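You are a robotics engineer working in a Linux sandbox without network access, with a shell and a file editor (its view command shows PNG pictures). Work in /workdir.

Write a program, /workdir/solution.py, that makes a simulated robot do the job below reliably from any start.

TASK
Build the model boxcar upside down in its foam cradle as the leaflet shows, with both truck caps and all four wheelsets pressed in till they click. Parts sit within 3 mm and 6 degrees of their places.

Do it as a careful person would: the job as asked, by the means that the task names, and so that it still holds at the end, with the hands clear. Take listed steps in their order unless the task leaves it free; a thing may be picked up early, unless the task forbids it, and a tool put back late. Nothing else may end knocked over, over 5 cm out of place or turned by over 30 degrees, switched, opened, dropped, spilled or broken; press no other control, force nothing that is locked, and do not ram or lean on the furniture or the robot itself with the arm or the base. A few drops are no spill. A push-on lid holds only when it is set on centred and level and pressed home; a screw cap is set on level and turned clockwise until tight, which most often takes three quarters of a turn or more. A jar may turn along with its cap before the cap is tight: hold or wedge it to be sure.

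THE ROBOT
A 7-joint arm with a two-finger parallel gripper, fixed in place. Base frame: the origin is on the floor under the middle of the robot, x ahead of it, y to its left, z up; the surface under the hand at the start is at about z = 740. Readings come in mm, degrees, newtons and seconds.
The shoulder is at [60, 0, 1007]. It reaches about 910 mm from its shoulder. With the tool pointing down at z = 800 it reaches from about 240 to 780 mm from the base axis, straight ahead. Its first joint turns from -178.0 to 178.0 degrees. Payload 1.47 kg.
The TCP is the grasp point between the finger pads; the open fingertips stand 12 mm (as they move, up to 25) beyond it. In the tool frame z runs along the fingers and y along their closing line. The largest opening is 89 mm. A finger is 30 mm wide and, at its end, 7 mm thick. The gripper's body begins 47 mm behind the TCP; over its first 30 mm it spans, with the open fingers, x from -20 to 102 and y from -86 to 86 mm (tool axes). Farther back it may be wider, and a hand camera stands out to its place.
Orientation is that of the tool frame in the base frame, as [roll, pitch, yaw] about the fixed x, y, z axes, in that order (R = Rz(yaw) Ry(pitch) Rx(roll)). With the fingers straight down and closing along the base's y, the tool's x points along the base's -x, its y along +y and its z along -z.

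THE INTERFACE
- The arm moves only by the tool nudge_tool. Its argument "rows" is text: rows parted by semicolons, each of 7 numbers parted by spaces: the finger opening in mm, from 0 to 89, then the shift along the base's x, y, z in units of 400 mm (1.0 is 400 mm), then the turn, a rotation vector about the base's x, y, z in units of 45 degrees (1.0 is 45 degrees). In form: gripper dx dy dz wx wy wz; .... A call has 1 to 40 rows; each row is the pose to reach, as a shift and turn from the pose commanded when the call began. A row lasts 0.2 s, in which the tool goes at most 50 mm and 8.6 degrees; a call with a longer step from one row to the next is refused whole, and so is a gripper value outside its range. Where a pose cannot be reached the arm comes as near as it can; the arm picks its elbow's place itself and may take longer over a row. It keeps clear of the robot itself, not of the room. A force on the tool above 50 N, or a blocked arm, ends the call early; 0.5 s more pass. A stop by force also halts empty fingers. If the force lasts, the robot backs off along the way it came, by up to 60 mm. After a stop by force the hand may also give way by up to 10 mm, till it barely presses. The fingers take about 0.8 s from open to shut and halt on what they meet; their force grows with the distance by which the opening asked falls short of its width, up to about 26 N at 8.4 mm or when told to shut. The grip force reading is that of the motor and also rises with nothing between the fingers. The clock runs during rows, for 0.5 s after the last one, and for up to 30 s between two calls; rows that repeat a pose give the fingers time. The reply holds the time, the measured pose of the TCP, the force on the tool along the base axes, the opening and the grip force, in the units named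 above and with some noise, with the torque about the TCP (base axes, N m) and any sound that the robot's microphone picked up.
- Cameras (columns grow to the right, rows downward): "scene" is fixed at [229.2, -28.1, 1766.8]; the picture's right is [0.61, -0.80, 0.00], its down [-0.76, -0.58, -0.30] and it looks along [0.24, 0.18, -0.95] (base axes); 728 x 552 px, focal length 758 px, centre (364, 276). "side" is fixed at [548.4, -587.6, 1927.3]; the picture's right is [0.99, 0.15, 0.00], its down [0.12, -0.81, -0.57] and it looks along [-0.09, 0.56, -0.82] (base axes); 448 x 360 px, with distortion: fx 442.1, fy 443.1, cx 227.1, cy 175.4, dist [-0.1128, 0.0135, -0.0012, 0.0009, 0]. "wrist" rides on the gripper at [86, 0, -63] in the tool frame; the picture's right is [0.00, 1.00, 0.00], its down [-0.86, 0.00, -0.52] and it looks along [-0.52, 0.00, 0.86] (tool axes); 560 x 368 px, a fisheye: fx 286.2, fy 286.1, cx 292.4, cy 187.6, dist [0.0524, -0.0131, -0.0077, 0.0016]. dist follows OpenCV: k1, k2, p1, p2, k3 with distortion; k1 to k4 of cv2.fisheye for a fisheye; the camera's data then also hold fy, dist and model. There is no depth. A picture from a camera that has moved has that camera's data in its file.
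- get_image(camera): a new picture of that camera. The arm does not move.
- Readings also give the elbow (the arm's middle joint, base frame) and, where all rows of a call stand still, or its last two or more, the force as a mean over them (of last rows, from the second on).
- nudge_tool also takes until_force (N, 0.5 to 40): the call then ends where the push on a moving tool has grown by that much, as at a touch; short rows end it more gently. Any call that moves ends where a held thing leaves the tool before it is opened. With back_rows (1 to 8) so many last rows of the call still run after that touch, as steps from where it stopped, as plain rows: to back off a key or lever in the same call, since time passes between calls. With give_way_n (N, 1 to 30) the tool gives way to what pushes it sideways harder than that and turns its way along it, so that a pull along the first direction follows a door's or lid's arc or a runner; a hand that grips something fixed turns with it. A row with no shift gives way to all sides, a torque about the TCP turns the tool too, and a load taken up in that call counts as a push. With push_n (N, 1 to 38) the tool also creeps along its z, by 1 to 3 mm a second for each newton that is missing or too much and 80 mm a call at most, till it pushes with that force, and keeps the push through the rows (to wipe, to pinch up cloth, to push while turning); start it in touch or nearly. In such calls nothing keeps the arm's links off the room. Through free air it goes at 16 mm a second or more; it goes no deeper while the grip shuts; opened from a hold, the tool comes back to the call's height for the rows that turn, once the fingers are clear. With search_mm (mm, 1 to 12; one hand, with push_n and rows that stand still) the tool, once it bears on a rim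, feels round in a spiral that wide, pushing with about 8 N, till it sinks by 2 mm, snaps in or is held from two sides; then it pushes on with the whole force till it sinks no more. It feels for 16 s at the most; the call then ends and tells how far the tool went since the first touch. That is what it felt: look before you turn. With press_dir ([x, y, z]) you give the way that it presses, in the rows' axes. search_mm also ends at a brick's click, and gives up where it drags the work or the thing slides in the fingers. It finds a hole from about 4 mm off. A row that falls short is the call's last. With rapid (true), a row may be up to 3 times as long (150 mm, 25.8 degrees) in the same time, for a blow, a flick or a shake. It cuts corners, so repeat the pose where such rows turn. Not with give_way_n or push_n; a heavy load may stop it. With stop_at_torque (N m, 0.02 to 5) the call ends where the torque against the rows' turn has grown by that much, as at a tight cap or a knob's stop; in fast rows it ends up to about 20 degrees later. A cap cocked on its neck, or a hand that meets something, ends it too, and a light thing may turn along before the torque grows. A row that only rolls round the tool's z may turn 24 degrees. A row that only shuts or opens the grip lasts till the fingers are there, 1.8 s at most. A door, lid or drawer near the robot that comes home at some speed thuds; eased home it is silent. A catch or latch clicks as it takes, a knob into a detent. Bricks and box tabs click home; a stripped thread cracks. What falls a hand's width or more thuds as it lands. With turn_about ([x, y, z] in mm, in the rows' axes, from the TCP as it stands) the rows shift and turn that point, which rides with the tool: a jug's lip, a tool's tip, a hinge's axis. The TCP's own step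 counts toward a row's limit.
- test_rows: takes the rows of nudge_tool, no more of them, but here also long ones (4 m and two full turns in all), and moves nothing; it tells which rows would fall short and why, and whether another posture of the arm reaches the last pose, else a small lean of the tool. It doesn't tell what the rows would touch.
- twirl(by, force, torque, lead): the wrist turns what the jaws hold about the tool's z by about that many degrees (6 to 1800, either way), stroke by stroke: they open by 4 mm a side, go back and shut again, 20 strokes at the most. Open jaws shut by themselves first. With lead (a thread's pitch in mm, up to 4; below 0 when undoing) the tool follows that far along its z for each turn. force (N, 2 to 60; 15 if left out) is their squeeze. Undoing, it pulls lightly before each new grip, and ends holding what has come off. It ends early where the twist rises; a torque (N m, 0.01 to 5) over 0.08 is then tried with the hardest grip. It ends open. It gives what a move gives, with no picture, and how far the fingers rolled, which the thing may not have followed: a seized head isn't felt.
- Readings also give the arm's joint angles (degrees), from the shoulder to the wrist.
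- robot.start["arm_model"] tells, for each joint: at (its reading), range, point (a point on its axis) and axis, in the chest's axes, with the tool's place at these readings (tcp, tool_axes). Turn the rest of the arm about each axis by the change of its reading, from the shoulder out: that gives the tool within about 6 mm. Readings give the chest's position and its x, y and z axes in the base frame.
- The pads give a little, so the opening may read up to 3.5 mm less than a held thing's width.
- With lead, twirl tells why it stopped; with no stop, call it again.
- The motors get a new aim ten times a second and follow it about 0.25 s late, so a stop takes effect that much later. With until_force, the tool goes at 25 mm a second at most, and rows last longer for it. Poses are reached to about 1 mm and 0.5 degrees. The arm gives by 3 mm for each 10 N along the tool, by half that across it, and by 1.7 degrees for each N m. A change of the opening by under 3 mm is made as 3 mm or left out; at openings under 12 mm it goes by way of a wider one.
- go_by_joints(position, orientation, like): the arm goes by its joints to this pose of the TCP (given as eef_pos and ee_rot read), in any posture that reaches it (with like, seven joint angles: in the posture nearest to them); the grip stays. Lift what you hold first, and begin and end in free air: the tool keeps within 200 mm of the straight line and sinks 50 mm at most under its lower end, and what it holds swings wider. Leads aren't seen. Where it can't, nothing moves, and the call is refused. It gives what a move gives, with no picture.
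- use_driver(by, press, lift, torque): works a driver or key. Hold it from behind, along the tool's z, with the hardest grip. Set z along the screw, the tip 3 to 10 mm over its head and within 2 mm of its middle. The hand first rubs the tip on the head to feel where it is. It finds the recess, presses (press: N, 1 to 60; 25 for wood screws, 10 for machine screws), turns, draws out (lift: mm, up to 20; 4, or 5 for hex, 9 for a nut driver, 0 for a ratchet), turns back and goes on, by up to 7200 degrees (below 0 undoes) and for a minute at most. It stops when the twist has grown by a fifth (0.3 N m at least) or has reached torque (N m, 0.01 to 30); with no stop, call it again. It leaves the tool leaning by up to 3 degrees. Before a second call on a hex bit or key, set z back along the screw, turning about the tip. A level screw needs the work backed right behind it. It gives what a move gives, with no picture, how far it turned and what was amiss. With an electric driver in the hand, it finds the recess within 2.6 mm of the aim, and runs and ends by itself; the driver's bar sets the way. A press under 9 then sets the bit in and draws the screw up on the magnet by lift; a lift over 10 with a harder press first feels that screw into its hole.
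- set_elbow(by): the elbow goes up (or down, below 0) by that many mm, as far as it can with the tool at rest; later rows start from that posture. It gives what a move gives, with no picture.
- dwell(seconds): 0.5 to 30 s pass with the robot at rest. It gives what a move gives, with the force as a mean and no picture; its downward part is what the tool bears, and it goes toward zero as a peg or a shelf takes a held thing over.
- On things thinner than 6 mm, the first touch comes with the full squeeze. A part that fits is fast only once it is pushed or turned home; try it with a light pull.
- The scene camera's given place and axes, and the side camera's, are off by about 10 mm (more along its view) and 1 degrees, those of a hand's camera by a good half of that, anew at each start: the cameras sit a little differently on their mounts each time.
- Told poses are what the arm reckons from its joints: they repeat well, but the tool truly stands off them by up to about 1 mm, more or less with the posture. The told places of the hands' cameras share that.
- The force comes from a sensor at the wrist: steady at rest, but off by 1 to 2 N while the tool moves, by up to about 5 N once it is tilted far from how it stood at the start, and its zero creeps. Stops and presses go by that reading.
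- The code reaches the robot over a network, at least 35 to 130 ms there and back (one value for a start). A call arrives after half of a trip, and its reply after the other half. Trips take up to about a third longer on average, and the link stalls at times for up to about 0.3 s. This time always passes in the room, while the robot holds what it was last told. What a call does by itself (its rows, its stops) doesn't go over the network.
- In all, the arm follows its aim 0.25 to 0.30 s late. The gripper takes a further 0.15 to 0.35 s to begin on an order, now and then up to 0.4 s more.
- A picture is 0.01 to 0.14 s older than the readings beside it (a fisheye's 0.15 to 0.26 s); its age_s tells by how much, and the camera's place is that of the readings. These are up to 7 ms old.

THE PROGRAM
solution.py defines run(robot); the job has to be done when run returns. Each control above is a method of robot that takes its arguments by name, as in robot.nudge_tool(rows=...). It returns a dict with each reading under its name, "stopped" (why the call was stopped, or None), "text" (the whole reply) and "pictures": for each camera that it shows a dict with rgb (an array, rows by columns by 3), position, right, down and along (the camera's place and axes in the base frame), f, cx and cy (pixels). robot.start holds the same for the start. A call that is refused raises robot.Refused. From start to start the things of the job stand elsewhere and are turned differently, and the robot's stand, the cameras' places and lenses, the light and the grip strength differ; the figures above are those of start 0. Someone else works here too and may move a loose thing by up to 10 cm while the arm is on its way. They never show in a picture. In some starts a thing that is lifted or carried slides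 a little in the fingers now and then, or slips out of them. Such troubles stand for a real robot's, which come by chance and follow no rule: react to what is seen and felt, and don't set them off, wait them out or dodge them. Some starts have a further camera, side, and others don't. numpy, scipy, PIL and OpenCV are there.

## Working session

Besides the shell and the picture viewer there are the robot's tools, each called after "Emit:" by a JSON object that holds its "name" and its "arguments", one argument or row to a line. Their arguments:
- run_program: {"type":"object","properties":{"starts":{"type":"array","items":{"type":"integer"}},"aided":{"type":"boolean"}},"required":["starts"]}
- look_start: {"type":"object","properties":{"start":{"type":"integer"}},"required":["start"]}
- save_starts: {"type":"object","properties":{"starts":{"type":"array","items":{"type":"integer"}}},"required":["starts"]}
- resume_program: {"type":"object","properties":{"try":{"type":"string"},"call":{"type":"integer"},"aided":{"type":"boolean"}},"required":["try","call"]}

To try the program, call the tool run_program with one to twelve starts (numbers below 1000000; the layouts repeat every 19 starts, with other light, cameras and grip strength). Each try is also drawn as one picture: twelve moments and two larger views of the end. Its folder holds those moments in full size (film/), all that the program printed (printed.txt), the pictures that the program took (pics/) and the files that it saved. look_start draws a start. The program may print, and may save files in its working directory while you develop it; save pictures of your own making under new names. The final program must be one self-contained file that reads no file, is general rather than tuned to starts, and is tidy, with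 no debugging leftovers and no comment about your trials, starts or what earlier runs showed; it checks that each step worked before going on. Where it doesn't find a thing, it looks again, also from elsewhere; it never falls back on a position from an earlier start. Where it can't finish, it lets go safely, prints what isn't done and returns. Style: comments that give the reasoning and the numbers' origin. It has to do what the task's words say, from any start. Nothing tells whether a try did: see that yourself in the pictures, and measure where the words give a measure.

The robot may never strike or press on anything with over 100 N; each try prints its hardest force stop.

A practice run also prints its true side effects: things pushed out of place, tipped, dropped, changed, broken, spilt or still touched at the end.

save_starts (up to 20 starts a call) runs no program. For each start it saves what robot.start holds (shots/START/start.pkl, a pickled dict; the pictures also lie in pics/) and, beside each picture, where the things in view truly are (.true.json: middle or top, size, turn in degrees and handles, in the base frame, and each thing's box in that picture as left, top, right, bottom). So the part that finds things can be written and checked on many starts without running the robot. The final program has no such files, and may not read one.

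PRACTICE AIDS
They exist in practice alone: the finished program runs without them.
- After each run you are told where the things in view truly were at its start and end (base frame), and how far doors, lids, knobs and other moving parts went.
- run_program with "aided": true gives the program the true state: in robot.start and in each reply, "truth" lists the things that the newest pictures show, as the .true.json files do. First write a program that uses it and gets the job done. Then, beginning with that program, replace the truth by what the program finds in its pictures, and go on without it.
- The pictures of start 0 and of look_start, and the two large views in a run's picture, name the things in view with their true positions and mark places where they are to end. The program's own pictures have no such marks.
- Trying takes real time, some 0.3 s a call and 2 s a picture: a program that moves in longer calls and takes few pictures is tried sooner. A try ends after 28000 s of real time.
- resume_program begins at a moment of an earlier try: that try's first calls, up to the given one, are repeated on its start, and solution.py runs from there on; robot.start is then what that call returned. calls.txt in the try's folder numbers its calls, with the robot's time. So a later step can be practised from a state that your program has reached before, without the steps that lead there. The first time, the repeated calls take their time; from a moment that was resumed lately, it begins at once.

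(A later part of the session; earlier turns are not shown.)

```bash
cd /workdir && ls && wc -l src/*.py && cat mk.sh && cat sub.py
```

```text
__pycache__
_lib.py
cal0.pkl
cases.py
det.pkl
dev.py
dev.txt
drops.py
g.pkl
lay.py
m1.py
m2.py
m3.py
m4.py
m5.py
m6.py
m7.py
map.py
mk.sh
mont.py
pics
runs
shots
solution.py
src
start0
state.py
sub.py
t_body.py
t_cap.py
t_det.py
t_det2.py
t_det3.py
t_escape.py
t_fk.py
t_furn.py
t_furn2.py
t_gap.py
t_grasp.py
t_hand.py
t_hint.py
t_leaf.py
t_leaf2.py
t_leaf3.py
t_leaf4.py
t_leave.py
t_log.py
t_miss.py
t_moved.py
t_pics.py
t_pier.py
t_pier2.py
t_pinch.py
t_plan.py
t_post.py
t_press.py
t_route.py
t_slips.py
t_starts.py
t_stops.py
t_stray.py
t_table.py
truth.py
v
    97 src/a_geom.py
   155 src/b_shape.py
   137 src/c_parts.py
   217 src/d_fit.py
   119 src/e_room.py
   121 src/f_arm.py
   225 src/g_pilot.py
   276 src/h_find.py
   223 src/i_grasp.py
   205 src/i_stray.py
   108 src/j_survey.py
   509 src/k_build.py
    30 src/l_main.py
    28 src/x1.py
    38 src/x2.py
    41 src/x3.py
    31 src/xbase.py
     1 src/y0.py
    28 src/y1.py
    26 src/y2.py
    45 src/y3.py
    20 src/y4.py
    13 src/y5.py
     9 src/y6.py
    56 src/y7.py
    30 src/y8.py
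     6 src/y9.py
    10 src/y_state.py
    28 src/z_log.py
  2832 total
#!/bin/bash
# usage: mk.sh main...   builds solution.py from the modules
cd /workdir
cat src/[a-l]_*.py $(for m in "$@"; do echo src/$m.py; done) > solution.py && python -m py_compile solution.py && wc -l solution.py
def sub(f,a,b):
    f='/workdir/src/'+f+'.py'
    s=open(f).read(); assert s.count(a)==1,(f,a,s.count(a)); open(f,'w').write(s.replace(a,b))
```

```bash
cd /workdir && cat src/k_build.py
```

```text
# ---------------------------------------------------------------- picking up and setting down

TOUCH = 2.0  # N; open fingers fold from about 3 N on their tips


class Picker:
    """Gets a part of the wanted kind into the hand, square and upright."""

    def __init__(self, pilot):
        self.pilot, self.arm, self.bench = pilot, pilot.arm, pilot.bench
        self.grasp, self.opening = None, None
        self.last_seen = self.bench.frame[:3, 3]
        self.missing = False  # whether a part has left the hand and is yet to be found
        self.in_vain = 0      # how many searches have found nothing
        self.upset = set()    # the kinds of which a part may have been turned over
        self.puzzling = set()  # the kinds of which a part did not stand up to a close look

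    def next_part(self, kind, goal):
        """The loose part of this kind that is to be taken next, and its grasps, for a hand bound for that goal."""
        for _ in range(5):
            if self.missing or not self.bench.loose(kind):
                self.in_vain += not search(self.pilot, kind, self.last_seen, kind in self.upset)
                self.missing = False
                if not self.bench.loose(kind) or self.in_vain > 2:
                    break
            options = [(thing, ranked_grasps(thing, self.bench, Posture(goal).wind)) for thing in self.bench.loose(kind)]
            # One that lies askew may be in the way. Else it is the one that is surest and easiest.
            thing, grasps = min(options, key=lambda option: (not option[0].askew, (option[1][0][0] if option[1] else 250)
                                                             + 2000 * max(0, 0.5 - option[0].score)))
            self.last_seen = thing.middle()
            # From above, a part that is upside down looks much like one that isn't.
            if thing.sure or thing.sure is None and (kind not in self.upset or len(kind.rolls) > 1):
                return thing, grasps
            self.bench.forget(thing)
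            self.missing = not examine(self.pilot, kind, thing.middle(), thing.T) and thing.askew
        raise Trouble(f"no loose {kind.name} was found")

    def take(self, thing, grasps):
        """One step towards holding the part. Tells whether it is now held so that it can be fitted."""
        if not self.hover(thing, grasps):
            self.drag(thing)
        elif self.confirm(thing) and self.close_on(thing):
            if self.grasp.fits:
                return True
            self.set_down()
        return False

    def hover(self, thing, grasps):
        for _, self.grasp, self.opening in grasps:
            hover = self.grasp.tool(thing.T) @ flat(z=-HOVER)
            # Wide open, the fingers hide less.
            wide = not thing.askew and self.pilot.gap(Posture(hover), 89, self.bench.blocks()) > 10
            if self.pilot.travel(hover, 89 if wide else self.opening):
                return True
        return False

    def confirm(self, thing):
        """Has a close look at an upright part. Tells whether it still lies where it was last seen."""
        if thing.askew:
            dbg('approach', thing.kind.name, self.grasp)
            return True
        view, before = self.arm.look(), thing.T
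        notice(view, self.bench)
        T, agreement = settle(view, thing.kind, thing.T)
        dbg('approach', thing.kind.name, self.grasp, 'moved', untwist(inv(before) @ T), 'agree', round(agreement, 2), thing in self.bench.things)
        if agreement < 0.55 or thing not in self.bench.things:
            self.bench.forget(thing)
            if thing.kind in self.puzzling and not thing.sure:
                self.doubt(thing)
                self.bench.things.append(thing)
            self.puzzling.add(thing.kind)
            return False
        # Of the headings that look alike, it keeps the one that the hand has been turned for.
        turn = yaw_of(T) - yaw_of(before)
        least_turn = wrap(turn, thing.kind.period) if thing.kind.period else 0
        thing.T = T @ flat(yaw=least_turn - turn)
        return norm((T - before)[:3, 3]) < 8 and abs(least_turn) < 12

    def drag(self, thing):
        """Pulls a part that the jaws can't get round out to open ground."""
        arm, pilot = self.arm, self.pilot
        if not thing.askew and any(map(pilot.travel, itertools.islice(pilot.viewpoints(thing.middle(), 170), 4))):
            arm.jaws(89)
            if not self.confirm(thing):
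                return
        for tool, shift in itertools.islice(drags(thing, self.bench), 6):
            if pilot.travel(shifted(tool, 12 * UP), 0):
                if arm.feel(-18 * UP, TOUCH):
                    # By the arm's give, 1.5 mm further down it bears with about 5 N.
                    arm.go(shifted(arm.aim, -1.5 * UP))
                    arm.go(shifted(arm.aim, shift), 5, rest=0, until_force=15)
                dbg('drag', thing.kind.name, shift, arm.stopped, (arm.tool - tool)[:3, 3])
                self.moved(thing, shifted(thing.T, (arm.tool - tool)[:3, 3] * [1, 1, 0]))
                arm.rise(30, 8)
                return
        dbg('no way', thing.kind.name)
        self.bench.forget(thing)  # it may have been seen wrongly, so it is looked for afresh

    def close_on(self, thing):
        """Goes down round the part, shuts the jaws and lifts. Tells whether the part came along."""
        arm, grasp = self.arm, self.grasp
        if room_for(grasp.tool(thing.T), self.opening, self.bench.blocks(without=[thing])) < -0.5:
            return False
        # The tips must not be lower than planned at any opening on the way to the grip.
        longest = max(tip_length(width) for width in np.linspace(grasp.width, self.opening, 5))
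        goal = grasp.tool(thing.T) @ flat(z=tip_length(grasp.width) - longest)
        way = goal[:3, 2]
        arm.jaws(self.opening)
        if not arm.go(goal @ flat(z=-26), 10):
            return False
        # For a thin part the table is felt for, as the arm may be a millimetre off in height.
        touched = arm.feel(way * (30 if grasp.thin else 26), TOUCH, 1.5)
        short, gone = (goal - arm.tool)[:3, 3] @ way, False
        dbg('down', touched, round(short, 2))
        if short < 2.5:
            if touched:
                arm.go(arm.aim @ flat(z=tip_length(self.opening) - longest - 0.7))
            arm.jaws(0)
            dbg('shut', arm.width, grasp.width)
            if grasp.width - 3.5 < arm.width < grasp.span + 2.5:
                self.pilot.held, self.pilot.in_hand = thing, grasp.in_hand
                arm.rise(30, 8)
                return self.holds()
            gone = arm.width < 1.5 and not thing.askew  # someone may have moved it since the last look
            arm.jaws(self.opening)
        arm.go(goal @ flat(z=-HOVER), 10)
        self.doubt(thing)
        if gone:
            self.lose(thing, thing.middle())
        return False

    def doubt(self, thing):
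        """The part was not as it seemed, and is to be examined before it is taken again."""
        self.upset.add(thing.kind)
        thing.sure = False

    def moved(self, thing, T):
        """Notes where a part has been put. One that was askew may have tipped any way."""
        thing.T = T
        self.last_seen = thing.middle()
        if thing.askew:
            self.doubt(thing)

    def holds(self):
        """Whether the part is still between the fingers. If it isn't, it has to be looked for."""
        pilot = self.pilot
        if pilot.held and self.arm.width < max(1.5, self.grasp.width - 4):
            dbg('LOST', pilot.held.kind.name, apply(inv(self.bench.frame), self.arm.tool[:3, 3]))
            print('LOST', pilot.held.kind.name, len(self.arm.robot.log))
            self.lose(pilot.held, self.arm.tool[:3, 3])
            pilot.held = None
        return pilot.held is not None

    def lose(self, thing, place):
        self.doubt(thing)
        self.bench.forget(thing)
        self.last_seen, self.missing = place, True

    def spots(self):
        """Free spots well within reach for the held part, the nearest first: (tool, the part as it will lie)."""
        bench, grasp, thing = self.bench, self.grasp, self.pilot.held
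        obstacles, aim = bench.blocks(without=[thing]), self.arm.aim
        points = bench.cells[::2, ::2].reshape(-1, 3)
        points = points[bench.over_table(points, 60) & (abs(norm((points - SHOULDER)[:, :2]) - 500) < 150)]
        points = points[np.argsort(norm(points - aim[:3, 3]))]
        for spare, (release, lying) in itertools.product((30, 15), grasp.releases()):
            upright = lean_of(thing.kind.righted(lying)) < 10
            heading = swing_and_heading(aim)[1] - swing_and_heading(release)[1]
            # A part that will have to be turned further gets another heading each time.
            turns = sorted(range(-180, 180, 30), key=abs) if upright else RANDOM.permutation(range(0, 360, 30))
            tried = []
            for point, turn in itertools.product(points, turns):
                if len(tried) == 3:
                    break
                if any(norm(point - other) < 60 for other in tried):
                    continue
                tool, there = flat(*point, heading + turn) @ release, Thing(thing.kind, flat(*point, heading + turn) @ lying)
                # Turning a part over takes room for the leaning hand.
                if (clearance(there.blocks(), obstacles[1:], 99) > spare * (1 if upright else 2)
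                        and abs(Posture(tool).wind) < 140 and room_for(tool, grasp.span + 12, obstacles) > 1):
                    there.T, there.askew = thing.kind.righted(there.T), not upright
                    if there.askew or any(cost < 12 for cost, _, _ in ranked_grasps(there, bench, dearest=12, without=[thing])):
                        tried.append(point)
                        yield tool, there

    def set_down(self):
        """Puts the held part on the table, where there is room for a square and upright grasp."""
        arm, pilot, thing = self.arm, self.pilot, self.pilot.held
        for tool, there in itertools.islice(self.spots(), 18):
            if pilot.travel(shifted(tool, 10 * UP)):
                hit = arm.feel(-(10 if thing.askew else 16) * UP, TOUCH)
                dbg('set down', apply(inv(self.bench.frame), tool[:3, 3]), 'lean', round(180 - lean_of(tool)), '->', round(lean_of(there.T)), hit, round((arm.tool - tool)[2, 3], 1), arm.width)
                if not self.holds():
                    return
                pilot.held = None
                arm.jaws(self.grasp.span + 12)
                arm.go(arm.aim @ flat(z=-HOVER), 10)
                return self.moved(thing, there.T)
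            if not self.holds():
                return
        raise Trouble(f"there is no room to set the {thing.kind.name} down")


# ---------------------------------------------------------------- building

class Seat:
    """A part's place: on the body, or in the truck of another seat.

    The lead is how far over its place the part first meets the post, the pins or the slots.
    The side is the end of the body over which the hand's camera stands while the part goes in.
    """

    def __init__(self, kind, local, lead, side, truck=None):
        self.kind, self.local, self.lead, self.side, self.truck = kind, local, lead, side, truck
        self.thing, self.clicked, self.refused = None, False, False

    def pose(self, bench):
        return (self.truck.thing.T if self.truck else bench.body) @ self.local

    def settle(self, seen, bench):
        """Notes how the part was seen to sit. Its hole leaves it half a millimetre of play at most."""
        off = (inv(self.pose(bench)) @ seen)[:3, 3]
        turn = wrap(yaw_of(seen) - yaw_of(self.pose(bench)), self.kind.period or 360)
        self.thing.T = self.pose(bench) @ flat(*off[:2] * 0.5 / max(0.5, norm(off[:2])), 0, turn)

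    def takes(self, T, bench):
        """Whether a part at T lies in this seat. Heights are seen only to about 2 mm; a truck may have swivelled."""
        off = (T - self.pose(bench))[:3, 3]
        turn = 0 if self.kind in (CAP, TRUCK) else wrap(yaw_of(T) - yaw_of(self.pose(bench)), self.kind.period)
        return norm(off * [1, 1, 0.7]) < 2.5 and lean_of(T) < 4 and abs(turn) < 6

    def fill(self, bench):
        self.thing = Thing(self.kind, self.pose(bench), fitted=True)
        bench.things.append(self.thing)

    def swivel(self, bench):
        return wrap(yaw_of(self.thing.T) - yaw_of(bench.body), 180)

    def __str__(self):
        end = "" if self.kind.count == 1 else " at the " + ("left" if self.side < 0 else "right") + " end"
        return self.kind.name + end


def leaflet_steps():
    """The seats in the leaflet's order."""
    def on_posts(kind, z):
        return [Seat(kind, flat(side * POST, 0, z, 90 - 90 * side), POST_HEIGHT - z, side) for side in SIDES]

    trucks = on_posts(TRUCK, PLATE + RING)
    return [Seat(WEIGHT, flat(), 6, -1), Seat(UNDERFRAME, flat(), POST_HEIGHT, -1),
            *on_posts(COUPLER, PLATE), *trucks, *on_posts(CAP, PLATE + RING + BOLSTER),
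            *(Seat(WHEELSET, flat(end * SLOT, 0, AXLE), 6.5, truck.side, truck) for truck in trucks for end in SIDES)]


# How far a part may rest over its place when it is let go. A cap goes its last 1.2 mm only as it
# clicks. With a wheelset, the fingertips meet the side frames 1.7 mm before the pins are down.
SHORTFALL = {CAP: 1.2, WHEELSET: 1.7}


class Builder:
    def __init__(self, pilot):
        self.pilot, self.arm, self.bench = pilot, pilot.arm, pilot.bench
        self.picker, self.seats = Picker(pilot), leaflet_steps()

    def build(self):
        for seat in self.seats:
            self.fit_part(seat)
            snap(self.pilot)
        for seat in self.seats:
            if seat.kind is TRUCK:
                self.square(seat, 2)

    def fit_part(self, seat):
        """Works on one seat till its part is seen in it, and has clicked if it is one that does."""
        picker, bench, jostled = self.picker, self.bench, True
        for _ in range(18):
            thing, grasps = picker.next_part(seat.kind, self.over(seat.pose(bench), seat.side, 25))
            # Any work on a truck may swivel it, and a wheelset in the hand hides too much of it.
            if seat.truck and jostled and not thing.askew:
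                self.square(seat.truck, 4)
                jostled = False
            if seat.takes(thing.T, bench) and not seat.refused:
                dbg('adopt', seat)
                bench.forget(thing)  # it has fallen right into its place
                seat.fill(bench)
                seat.settle(thing.T, bench)
                self.arm.heard.clear()
            elif picker.take(thing, grasps):
                seat.refused, jostled = False, True
                self.put_in(seat)
                if seat.thing and not self.check(seat) and seat.kind not in SHORTFALL:
                    self.give_up(seat)
            # A part that has to click is felt for even where the picture leaves it in doubt.
            if seat.thing and (seat.kind not in SHORTFALL or any(self.click_home(seat) for _ in range(2))):
                return
            if seat.thing:
                seat.refused = True
                self.give_up(seat)
        raise Trouble(f"the {seat} would not go home")

    def give_up(self, seat):
        """The part is not home after all. It has to be found and taken again."""
        dbg('give up', seat)
        self.picker.lose(seat.thing, seat.thing.middle())
        thing, seat.thing = seat.thing, None
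        self.picker.missing = not examine(self.pilot, seat.kind, thing.middle(), thing.T)

    def unfinished(self):
        return [str(seat) for seat in self.seats if not seat.thing or (seat.kind in SHORTFALL and not seat.clicked)]

    # ---- measuring

    def fit_scene(self, view, side, extra, without=None):
        """Fits the model so far and any further sightings to a picture, each thing hiding the others.

        Tells whether the truck at this end was seen clearly.
        """
        bench, holding = self.bench, any(sighting.held for sighting in extra)
        view.slack = Guess(np.eye(4), [0.7, 0.7, 0.15, 0.05, 0.05, 0.15])
        body = Sighting(view, BODY, Guess(bench.body, [1e-3] * 6))
        parts = {seat: Sighting(view, seat.kind.shape, Guess(seat.thing.T, [0.3, 0.3, 0.05, 0.05, 0.05, 0.3]))
                 for seat in self.seats if seat.thing and seat.kind is not WEIGHT and seat is not without}
        everything = [body, *parts.values(), *extra]
        for sighting in everything:
            sighting.screens = [other for other in everything if other is not sighting]
        # A truck swivels freely on its post, and takes its wheelsets along.
        trucks = [seat for seat in parts if seat.kind is TRUCK and seat.side == side]
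        for truck in trucks:
            T = flat(*truck.pose(bench)[:3, 3], yaw_of(truck.thing.T))
            parts[truck].guess = Guess(T, [0.1, 0.1, 0.05, 0.05, 0.05, 3])
            parts[truck].swivel(20 if holding else 90)
            for seat in parts:
                if seat.truck is truck:
                    parts[seat].guess = Guess(parts[truck].guess.T @ seat.local, [0.5, 0.5, 0.5, 1, 0.05, 2])
        fit(everything, [view.slack] + [sighting.guess for sighting in everything], (4, 3, 2, 1.5, 1.5))
        for truck in trucks:
            if parts[truck].agreement() > (0.62 if holding else 0.5):
                self.swivelled(truck, parts[truck].guess.T)
        NOTE.setdefault('fits', []).append((len(self.arm.robot.log), view.slack.T, [(s.guess.T, t.kind.name) for t, s in parts.items()], extra[0].guess.T if extra else None, extra and [k.name for k in KINDS if k.shape is extra[0].shape][0], extra and extra[0].held))
        self.dev = 'slack %s body %.2f truck %s' % (untwist(view.slack.T)[[0, 1, 2, 5]], body.agreement(), [(round(wrap(yaw_of(t.thing.T) - yaw_of(bench.body), 180), 1), round(parts[t].agreement(), 2)) for t in trucks])
        return any(parts[truck].agreement() > 0.6 for truck in trucks)

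    def measure(self, seat):
        """Fits the held part and the model in one picture: the tool's pose as the model sees it."""
        view = self.arm.look()
        held = fit_in_hand(view, seat.kind, self.picker.grasp.in_hand)
        self.fit_scene(view, seat.side, [held])
        dbg('measure', self.dev, 'hand', untwist(inv(self.picker.grasp.in_hand) @ held.guess.T), round(held.agreement(), 2))
        self.pilot.in_hand = held.guess.T
        return view.tool @ view.slack.T

    # ---- putting a part in

    def tool_at(self, seat):
        """The tool's pose that has the held part in its seat, with the camera beyond the body's end."""
        T, in_hand = seat.pose(self.bench), self.pilot.in_hand
        heading = yaw_of(self.bench.body) + 90 - 90 * seat.side
        if seat.kind is CAP:
            return flat(*T[:3, 3], heading - yaw_of(inv(in_hand))) @ inv(in_hand)
        tools = [T @ flat(yaw=yaw) @ inv(in_hand) for yaw in range(0, 360, seat.kind.period)]
        return min(tools, key=lambda tool: abs(wrap(yaw_of(tool) - heading)))

    def line_up(self, seat):
        """Brings the part to 3 mm over where it may first touch. Returns the way from there into the seat."""
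        arm, lags = self.arm, []
        for attempt in range(4):
            arm.follow([arm.aim] * 2)
            if not self.picker.holds():
                return None
            seen = self.measure(seat)
            if seat.truck and abs(seat.truck.swivel(self.bench)) > 15:
                return None  # the truck has to be turned back first
            # In the arm's own reckoning; it settles a few tenths of a millimetre off its aim.
            home = arm.tool @ inv(seen) @ self.tool_at(seat)
            lags.append(untwist(inv(arm.aim) @ arm.tool))
            goal = shifted(home, (seat.lead + 3) * UP) @ twist(-np.mean(lags, axis=0))
            off = untwist(inv(arm.tool) @ home)
            dbg('off', off)
            reach = max(seat.kind.high[0], 20)
            if attempt and np.hypot(off[0], abs(off[1]) + reach * np.radians(abs(off[5]))) < 0.6:
                break
            # Steps of under half a millimetre are not followed, so each correction comes from above.
            arm.follow(stride(arm.aim, shifted(goal, 3 * UP), 30) + [shifted(goal, k * UP) for k in (3, 1.5, 0)])
        return home

    def put_in(self, seat):
        """Carries the held part to its seat and lowers it in. One that won't go in is put back on the table."""
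        arm, pilot, picker = self.arm, self.pilot, self.picker
        arm.heard.clear()
        # It comes in high, as the part may have slid down in the jaws by all of the grip's depth.
        arrived = pilot.travel(shifted(self.tool_at(seat), (seat.lead + 15) * UP))
        for attempt in range(4 if arrived else 0):
            home = self.line_up(seat)
            if home is None:
                break
            # A coupler that lands on the post would soon swing in the jaws. A cap that meets its catch
            # with a jolt latches there, 1.2 mm too high, and leaves the truck loose.
            force, step = {COUPLER: (TOUCH, 1.0), CAP: (TOUCH, 0.7)}.get(seat.kind, (4, 1.0))
            arm.feel((home - arm.tool)[2, 3] * UP - 3 * UP, force, step)
            short = (arm.tool - home)[2, 3] - SHORTFALL.get(seat.kind, 0)
            dbg('sunk', seat, round(short, 2))
            # Once it is well on the post, a part finds the rest of its way by itself.
            allowed = max(2.2, seat.lead / 2 - 1)
            if short > allowed and attempt and seat.kind not in (WHEELSET, COUPLER) and picker.holds():
                arm.push(8, search_mm=2.5)
                short = (arm.tool - home)[2, 3] - SHORTFALL.get(seat.kind, 0)
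                dbg('search', round(short, 2))
                arm.aim = arm.tool
            if not picker.holds():
                return
            if short < allowed:
                self.bench.forget(pilot.held)
                pilot.held = None
                seat.fill(self.bench)
                arm.jaws(picker.grasp.width + 8)
                arm.rise(25, 6)
                return
            arm.go(shifted(arm.aim, ((home - arm.tool)[2, 3] + seat.lead + 6) * UP), 4)
        if picker.holds():
            picker.doubt(pilot.held)
            picker.set_down()

    def over(self, T, side, height):
        """The upright tool over this place of the model, with the camera beyond that end."""
        heading = yaw_of(self.bench.body) + 90 - 90 * side
        return pose(T[:3, 3] + height * UP, downward(heading + wrap(yaw_of(T) - heading, 180)))

    def check(self, seat):
        """Looks whether the part that has just been let go lies in its seat."""
        T, kind = seat.pose(self.bench), seat.kind
        where = self.over(T @ flat(40), -seat.side, 65) if kind is COUPLER else self.over(T, seat.side, 65)
        if not self.pilot.travel(where, 70):
            return False
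        part = Sighting(self.arm.look(), kind.shape, Guess(T, [0.5, 0.5, 1.5, 1, 0.1 if kind is WHEELSET else 1, 3]))
        if kind is TRUCK:
            part.swivel(90)
        self.fit_scene(part.view, seat.side, [part], without=seat)
        dbg('check', seat, self.dev, untwist(inv(seat.pose(self.bench)) @ part.guess.T), round(part.agreement(), 2))
        seen = part.agreement() > 0.5 and seat.takes(part.guess.T, self.bench)
        seat.settle(part.guess.T if seen else seat.pose(self.bench), self.bench)
        return seen

    # ---- pressing

    def click_home(self, seat):
        """Presses with the shut fingers, which are rigid, harder step by step and no more than to the click."""
        arm, T = self.arm, seat.pose(self.bench)
        if seat.kind is CAP:
            T, top = flat(*T[:3, 3], yaw_of(self.bench.body)), CAP.high[2]
        else:
            # The 30 mm fingertips lie across the axle, moved out from the cap by 7 mm to clear it.
            T, top = T @ flat(7 * np.sign(seat.local[0, 3])), 2.25
        home = self.over(T, seat.side, top + tip_length(0))
        if not (self.pilot.travel(shifted(home, 14 * UP), 0) and arm.feel(-18 * UP, TOUCH)):
            return False
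        short = (arm.tool - home)[2, 3]
        # A cap clicks at 8 to 11 N and a wheelset at 14 to 16 N. One that stands as low as it does when
        # it is home (0.3 and -2.1 mm, by touch) has clicked unheard, and is only made sure of.
        seat.clicked = abs(short - (0.3 if seat.kind is CAP else -2.1)) < 0.6
        for force in np.arange(8, 18 if seat.clicked else 28, 1.5) if abs(short) < 3.5 else ():
            arm.push(force)
            if {"snap", "click"} & set(arm.heard):
                seat.clicked = True
                break
        dbg('press', seat, round(short, 1), force if abs(short) < 3.5 else None, arm.heard, round((arm.tool - home)[2, 3], 1))
        arm.ease_off(32)
        if "pop" in arm.heard and seat.truck:
            # From about 20 N on an axle, the truck levers its cap off.
            cap = next(other for other in self.seats if other.kind is CAP and other.side == seat.side)
            cap.clicked = False
            arm.heard.clear()
            if not self.click_home(cap):
                raise Trouble(f"the {cap} came off")
        return seat.clicked

    def square(self, seat, tolerance):
        """Makes sure that a truck is in line with the body, if need be with the jaws on its side frames."""
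        arm, bench, felt = self.arm, self.bench, False
        for _ in range(4):
            if not self.pilot.travel(self.over(seat.pose(bench), seat.side, 65), 70):
                break
            seen = self.fit_scene(arm.look(), seat.side, [])
            dbg('final', self.dev)
            if abs(seat.swivel(bench)) < tolerance and (seen or felt):
                return
            # The pads do the last 12 degrees as they close, and the wrist the rest.
            goal = self.over(seat.pose(bench), seat.side, 7 + tip_length(48))
            turn = seat.swivel(bench) - np.clip(seat.swivel(bench), -12, 12)
            start = pose(goal[:3, 3], spin("z", turn) @ goal[:3, :3])
            if self.pilot.travel(shifted(start, 22 * UP)):
                arm.feel(-22 * UP, TOUCH, 2)
                if (arm.tool - goal)[2, 3] < 4:
                    arm.jaws(44)
                    arm.go(pose(arm.aim[:3, 3], goal[:3, :3]), rest=2)
                    dbg('square', turn, arm.width)
                    felt = arm.width < 49  # the truck is 48 mm wide when it lies flat between the pads
                    if felt:
                        self.swivelled(seat, seat.pose(bench))
                    arm.jaws(70)
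                arm.rise(30, 8)
        if abs(seat.swivel(bench)) > 5:
            raise Trouble(f"the {seat} stands askew")

    def swivelled(self, truck, T):
        """Notes how a truck stands. It takes its wheelsets along."""
        truck.settle(T, self.bench)
        for seat in self.seats:
            if seat.truck is truck and seat.thing:
                seat.thing.T = seat.pose(self.bench)
```

```bash
cd /workdir && cat src/l_main.py src/z_log.py src/y0.py src/j_survey.py src/f_arm.py
```

```text
# ---------------------------------------------------------------- the job

def stand_clear(builder):
    """Lets go of what may still be in the hand, on the table if it can, and takes the hand away."""
    arm, pilot, bench = builder.arm, builder.pilot, builder.bench
    try:
        if builder.picker.holds():
            builder.picker.set_down()
    except Trouble:
        arm.feel((bench.level - arm.tool[2, 3]) * UP, TOUCH, 4)
        pilot.held = None
        arm.jaws(arm.width + 12)
    if not pilot.look_at(bench.body[:3, 3], 280):
        arm.rise(40)


def run(robot):
    builder = None
    try:
        pilot, found = locate_body(Arm(robot))
        survey(pilot, found)
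        builder = Builder(pilot)
        bench = pilot.bench; NOTE['body'] = bench.body; NOTE['mount'] = pilot.arm.mount.T; NOTE['told'] = pilot.arm.told_mount; NOTE['leaflet'] = bench.leaflet; snap(pilot); dbg('things', [(t.kind.name[:7], round(t.score, 2)) for t in bench.things]); HOOK(builder)
        builder.build()
    except (Trouble, robot.Refused) as trouble:
        print(f"Stopped: {trouble}.")
    undone = builder.unfinished() if builder else [str(seat) for seat in leaflet_steps()]
    print("Not done: " + ", ".join(undone) + "." if undone else "The boxcar is built.")
    if builder:
        stand_clear(builder)


# ---- development only
import pickle, time, traceback
NOTE = {}; _LOG = []
np.set_printoptions(precision=2, suppress=True, linewidth=200, legacy='1.25')
class Logged:
    def __init__(self, robot):
        self.robot, self.start, self.Refused, self.log = robot, robot.start, robot.Refused, []
    def __getattr__(self, name):
        def call(**kw):
            r = getattr(self.robot, name)(**kw)
            self.log.append((name, kw, r))
            return r
        return call
_out = open('dev.txt', 'w')
def dbg(*a):
    print(len(_LOG[0].log), *a, file=_out); _out.flush()
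_run = run
def run(robot):
    r = Logged(robot); _LOG.append(r); t = time.process_time()
    try:
        _run(r)
    finally:
        print('cpu', round(time.process_time() - t), 'calls', len(r.log), 'pics', sum(n == 'get_image' for n, _, _ in r.log))
        pickle.dump(dict(start=r.start, log=r.log, note=NOTE), open('log.pkl', 'wb'))
def snap(pilot):
    NOTE.setdefault('states', []).append((len(pilot.arm.robot.log), [(t.kind.name, t.T, t.score, t.fitted) for t in pilot.bench.things]))
def HOOK(builder): pass
# ---------------------------------------------------------------- getting to know the bench

TABLE_HEIGHT = 740.0  # as told; the body is then touched to get its true height


def first_glance(pictures):
    """The body's rough pose from the pictures of cameras that have not been calibrated."""
    views = [View(picture, told_pose(picture), Guess(np.eye(4), np.ones(6))) for picture in pictures]
    body, _ = red_oblong(views, TABLE_HEIGHT + BODY_HEIGHT)
    # Its edges give the heading to a degree, but the arm may hide them from one camera or another.
    fitted = (body_in(view, body) for view in views)
    return next((flat(*body[:3, 3], yaw_of(T)) for T in fitted if T is not None), body)


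def locate_body(arm):
    """Finds the body, and with it the true mount of the hand's camera: (pilot, views, body in each)."""
    body = first_glance(arm.robot.start["pictures"].values())
    pilot, views, found = Pilot(arm, Bench(body)), [], []
    bench = pilot.bench
    pilot.leave_shelving()
    # Views from opposite sides tell an offset of the camera from an offset of the body.
    for distance, turn in ((260, 90), (190, 0), (190, 180), (260, 0), (260, 180)):
        view = pilot.look_at(bench.body[:3, 3], distance, yaw_of(bench.body) + turn)
        seen = body_in(view, bench.body) if view else None
        if seen is not None:
            if not found:
                bench.set_body(flat(*seen[:2, 3], bench.body[2, 3], yaw_of(seen)))
            found.append((view, inv(view.camera()) @ seen))
        if len(found) == 3:
            break
    else:
        raise Trouble("the boxcar's body was not found")
    bench.set_body(calibrate(found, arm.mount, bench.body)[0])
    above = bench.body @ pose((0, 0, tip_length(0) + 12), downward(180))
    if not (pilot.travel(above, 0) and arm.feel(-22 * UP, TOUCH)):
        raise Trouble("the body could not be touched")
    touched = flat(*bench.body[:2, 3], arm.tool[2, 3] - tip_length(0), yaw_of(bench.body))
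    arm.rise(30)
    arm.jaws(89)
    bench.set_body(calibrate(found, arm.mount, touched)[0])
    return pilot, found


def survey(pilot, found):
    """Looks over the whole table. The far views of the body also fix its heading better."""
    bench, views = pilot.bench, []
    # Six views from 270 mm cover the table; the first and the last take in the leaflet's corners.
    for x, y in ((-290, 80), (-280, -110), (-90, -120), (110, -120), (310, -110), (320, 80)):
        views.append(pilot.look_at(apply(bench.frame, (x, y, 0)), 270))
    views = [view for view in views if view]
    found = found + [(view, inv(view.camera()) @ bench.body) for view in views]
    bench.set_body(calibrate(found, pilot.arm.mount, bench.body)[0])
    views = [view for view, _ in found]
    for x, y, distance in ((-250, 40, 330), (250, 40, 330), (-200, 20, 230), (200, 20, 230)):
        leaflet, sure = find_leaflet(views, bench)
        if sure:
            break
        view = pilot.look_at(apply(bench.frame, (x, y, 0)), distance)
        views += [view] if view else []
    bench.leaflet = leaflet
    for view in views[3:]:
        notice(view, bench)


def sweep(pilot, near, distance):
    """Pictures of the table where it is marked as unseen, from near this point outwards."""
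    bench = pilot.bench
    free = ~hidden(bench.cells + UP, bench.frame[:3, 3] + 1e5 * UP, bench.fixed_blocks())
    point = near
    for _ in range(14):
        bench.unseen[norm(bench.cells - point) < 40] = 0
        view = pilot.look_at(point, distance)
        if view:
            yield view
        unseen = cv2.GaussianBlur(bench.unseen * free, (0, 0), 3) * bench.unseen * free
        if unseen.max() < 0.05:
            return
        point = bench.cells.reshape(-1, 3)[(unseen * np.exp(-norm(bench.cells - near) / 80)).argmax()]


def search(pilot, kind, near, fallen):
    """Looks near a point, then everywhere again from other heights, till it has found one more such part.

    A part that has fallen may lie any way up, so what has its colour is examined from several sides.
    """
    bench, known = pilot.bench, pilot.bench.loose(kind)
    near = near * [1, 1, 0] + bench.level * UP
    bench.unseen[norm(bench.cells - near) < 170] = 1
    leads, tried = [], []
    for distance, examinations in ((250, 2 * fallen), (230, 4), (180, 3)):
        for view in sweep(pilot, near, distance):
            plan = notice(view, bench)
            new = [thing for thing in bench.loose(kind) if thing not in known and thing.score > 0.45]
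            dbg('search', kind.name, apply(inv(bench.frame), view.camera()[:3, 3])[:2], [round(t.score, 2) for t in new])
            if new:
                return True
            # Most parts come to rest within some 120 mm of where they fell.
            leads += [(strength / (1 + (norm((point - near)[:2]) / 150) ** 2), point)
                      for strength, point in hints(kind, plan, bench) if strength > 0.2]
        for _ in range(examinations):
            leads = [(strength, point) for strength, point in leads if all(norm(point - other) > 35 for other in tried)]
            if leads:
                tried.append(max(leads, key=lambda lead: lead[0])[1])
                if examine(pilot, kind, tried[-1]):
                    return True
        bench.unseen[:] = 1
    return False

# ---------------------------------------------------------------- the arm

class Trouble(Exception):
    """A step did not work; the text says why."""


def swing_and_heading(tool):
    """Splits the tool's turn into a heading, followed by a swing (a rotation vector) off the plumb."""
    axis = np.cross(-UP, tool[:3, 2])
    swing = unit(axis) * np.arctan2(norm(axis), -tool[2, 2])
    return swing, yaw_of(Rotation.from_rotvec(-swing).as_matrix() @ tool[:3, :3])


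def stride(start, end, step, wound=None):
    """Poses from start (left out) to end, turning the way that keeps the last joint in its range."""
    (swing0, heading0), (swing1, heading1) = swing_and_heading(start), swing_and_heading(end)
    wind0, wind1 = Posture(start).wind, Posture(end).wind
    if wound is not None:
        wind0 = wound + wrap(wind0 - wound)
    # Heading and wind add up to the arm's bearing, which changes by less than half a turn.
    turn = wrap(heading1 + wind1 - heading0 - wind0) + wind0 - wind1
    if abs(wrap(heading1 - heading0)) < 8:
        turn = wrap(heading1 - heading0)
    degrees = abs(turn) + np.degrees(norm(swing1 - swing0))  # a row may turn by 8.6 at most
    count = int(max(1, np.ceil(norm(end[:3, 3] - start[:3, 3]) / step), np.ceil(degrees / 8)))
    return [pose(start[:3, 3] + t * (end - start)[:3, 3],
                 Rotation.from_rotvec(swing0 + t * (swing1 - swing0)).as_matrix() @ downward(heading0 + t * turn))
            for t in np.arange(1, count + 1) / count]


class Arm:
    """Moves in absolute poses. The robot's rows count from the pose last commanded, the aim."""

    def __init__(self, robot):
        self.robot, self.heard, self.knocks = robot, [], 0
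        self.note(robot.start)
        self.aim, self.opening = self.tool, min(89.0, self.width)
        self.told_mount = inv(self.tool) @ told_pose(robot.start["pictures"]["wrist"])
        self.mount = Guess(self.told_mount, [8, 8, 8, 0.6, 0.6, 0.6])

    def note(self, reply):
        self.tool = pose(reply["eef_pos"], Rotation.from_euler("xyz", reply["ee_rot"], degrees=True).as_matrix())
        self.width, self.stopped = reply["width"], reply["stopped"]
        self.wound, self.elbow = reply["joint angles"][6], np.array(reply["elbow"])
        self.force = np.array(reply["contact_force"])
        self.heard += re.findall("snap|click|pop", str(reply.get("heard")))

    def rows(self, poses):
        rows, last = [], np.zeros(3)
        for T in poses:
            turn = Rotation.from_matrix(T[:3, :3] @ self.aim[:3, :3].T).as_rotvec(degrees=True)
            # Past half a turn the rotation vector has to run on, not flip over.
            last = min(turn, turn - 360 * unit(turn), key=lambda vector: norm(vector - last))
            values = (self.opening, *(T[:3, 3] - self.aim[:3, 3]) / 400, *last / 45)
            rows.append(" ".join(f"{value:.6f}" for value in values))
        return "; ".join(rows)

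    def can_follow(self, poses):
        every = len(poses) // 40 + 1
        return "would fall short" not in self.robot.test_rows(rows=self.rows(poses[::-every][::-1]))["text"]

    def follow(self, poses, **options):
        """Runs through the poses, a row each, and tells whether nothing ended that early."""
        for k in range(0, len(poses), 36):
            some = poses[k:k + 36]
            self.note(self.robot.nudge_tool(rows=self.rows(some), **options))
            start, self.aim = self.aim, some[-1]
            miss = untwist(inv(self.aim) @ self.tool)
            if "on the row's line" in str(self.stopped):
                # Such moves are straight, and the aim stays on their line, as far along as the tool got.
                way = unit((self.aim - start)[:3, 3])
                self.aim = shifted(self.aim, way * (way @ (self.tool - self.aim)[:3, 3]))
                return False
            if self.stopped or norm(miss[:3]) > 4 or norm(miss[3:]) > 3:
                self.aim = self.tool
                if re.search("blocked|passed its limit", str(self.stopped)):
                    self.back_out([start] + some)
                return False
        return True

    def back_out(self, way):
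        """After a knock, goes back a little along the way it came, which is known to be free."""
        reached = np.argmin([norm(untwist(inv(T) @ self.tool) * [1, 1, 1, 4, 4, 4]) for T in way])
        rows = []
        for T in way[max(0, reached - 2):max(1, reached)][::-1]:
            rows += stride(rows[-1] if rows else self.aim, T, 15)
        self.note(self.robot.nudge_tool(rows=self.rows(rows)))
        self.aim, self.knocks = self.tool, self.knocks + 1
        if self.knocks == 3:
            raise Trouble("the arm keeps meeting something that it hasn't seen")

    def go(self, goal, step=30, rest=1, **options):
        return self.follow(stride(self.aim, goal, step, self.wound) + [goal] * rest, **options)

    def rise(self, height, step=15):
        return self.go(shifted(self.aim, height * UP), step)

    def feel(self, shift, force, step=1.0):
        """Shifts by this much at most, and tells whether it met that force on the way."""
        self.go(shifted(self.aim, shift), step, rest=0, until_force=force)
        return bool(self.stopped)

    def push(self, force, **options):
        """Pushes along the fingers with this force. The aim sinks meanwhile, by the arm's give."""
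        self.note(self.robot.nudge_tool(rows=self.rows([self.aim] * 4), push_n=force, **options))

    def ease_off(self, height):
        """Rises from a push, and takes the aim afresh from where the arm then is."""
        self.note(self.robot.nudge_tool(rows=self.rows([shifted(self.aim, k * UP) for k in np.linspace(2, height, 8)]
                                                       + [shifted(self.aim, height * UP)] * 2)))
        self.aim = self.tool

    def jaws(self, opening):
        self.opening = float(np.clip(opening, 0, 89))
        return self.follow([self.aim] * 3)

    def look(self):
        picture = self.robot.get_image(camera="wrist")["pictures"]["wrist"]
        return View(picture, told_pose(picture) @ inv(self.told_mount), self.mount, self.width)
```

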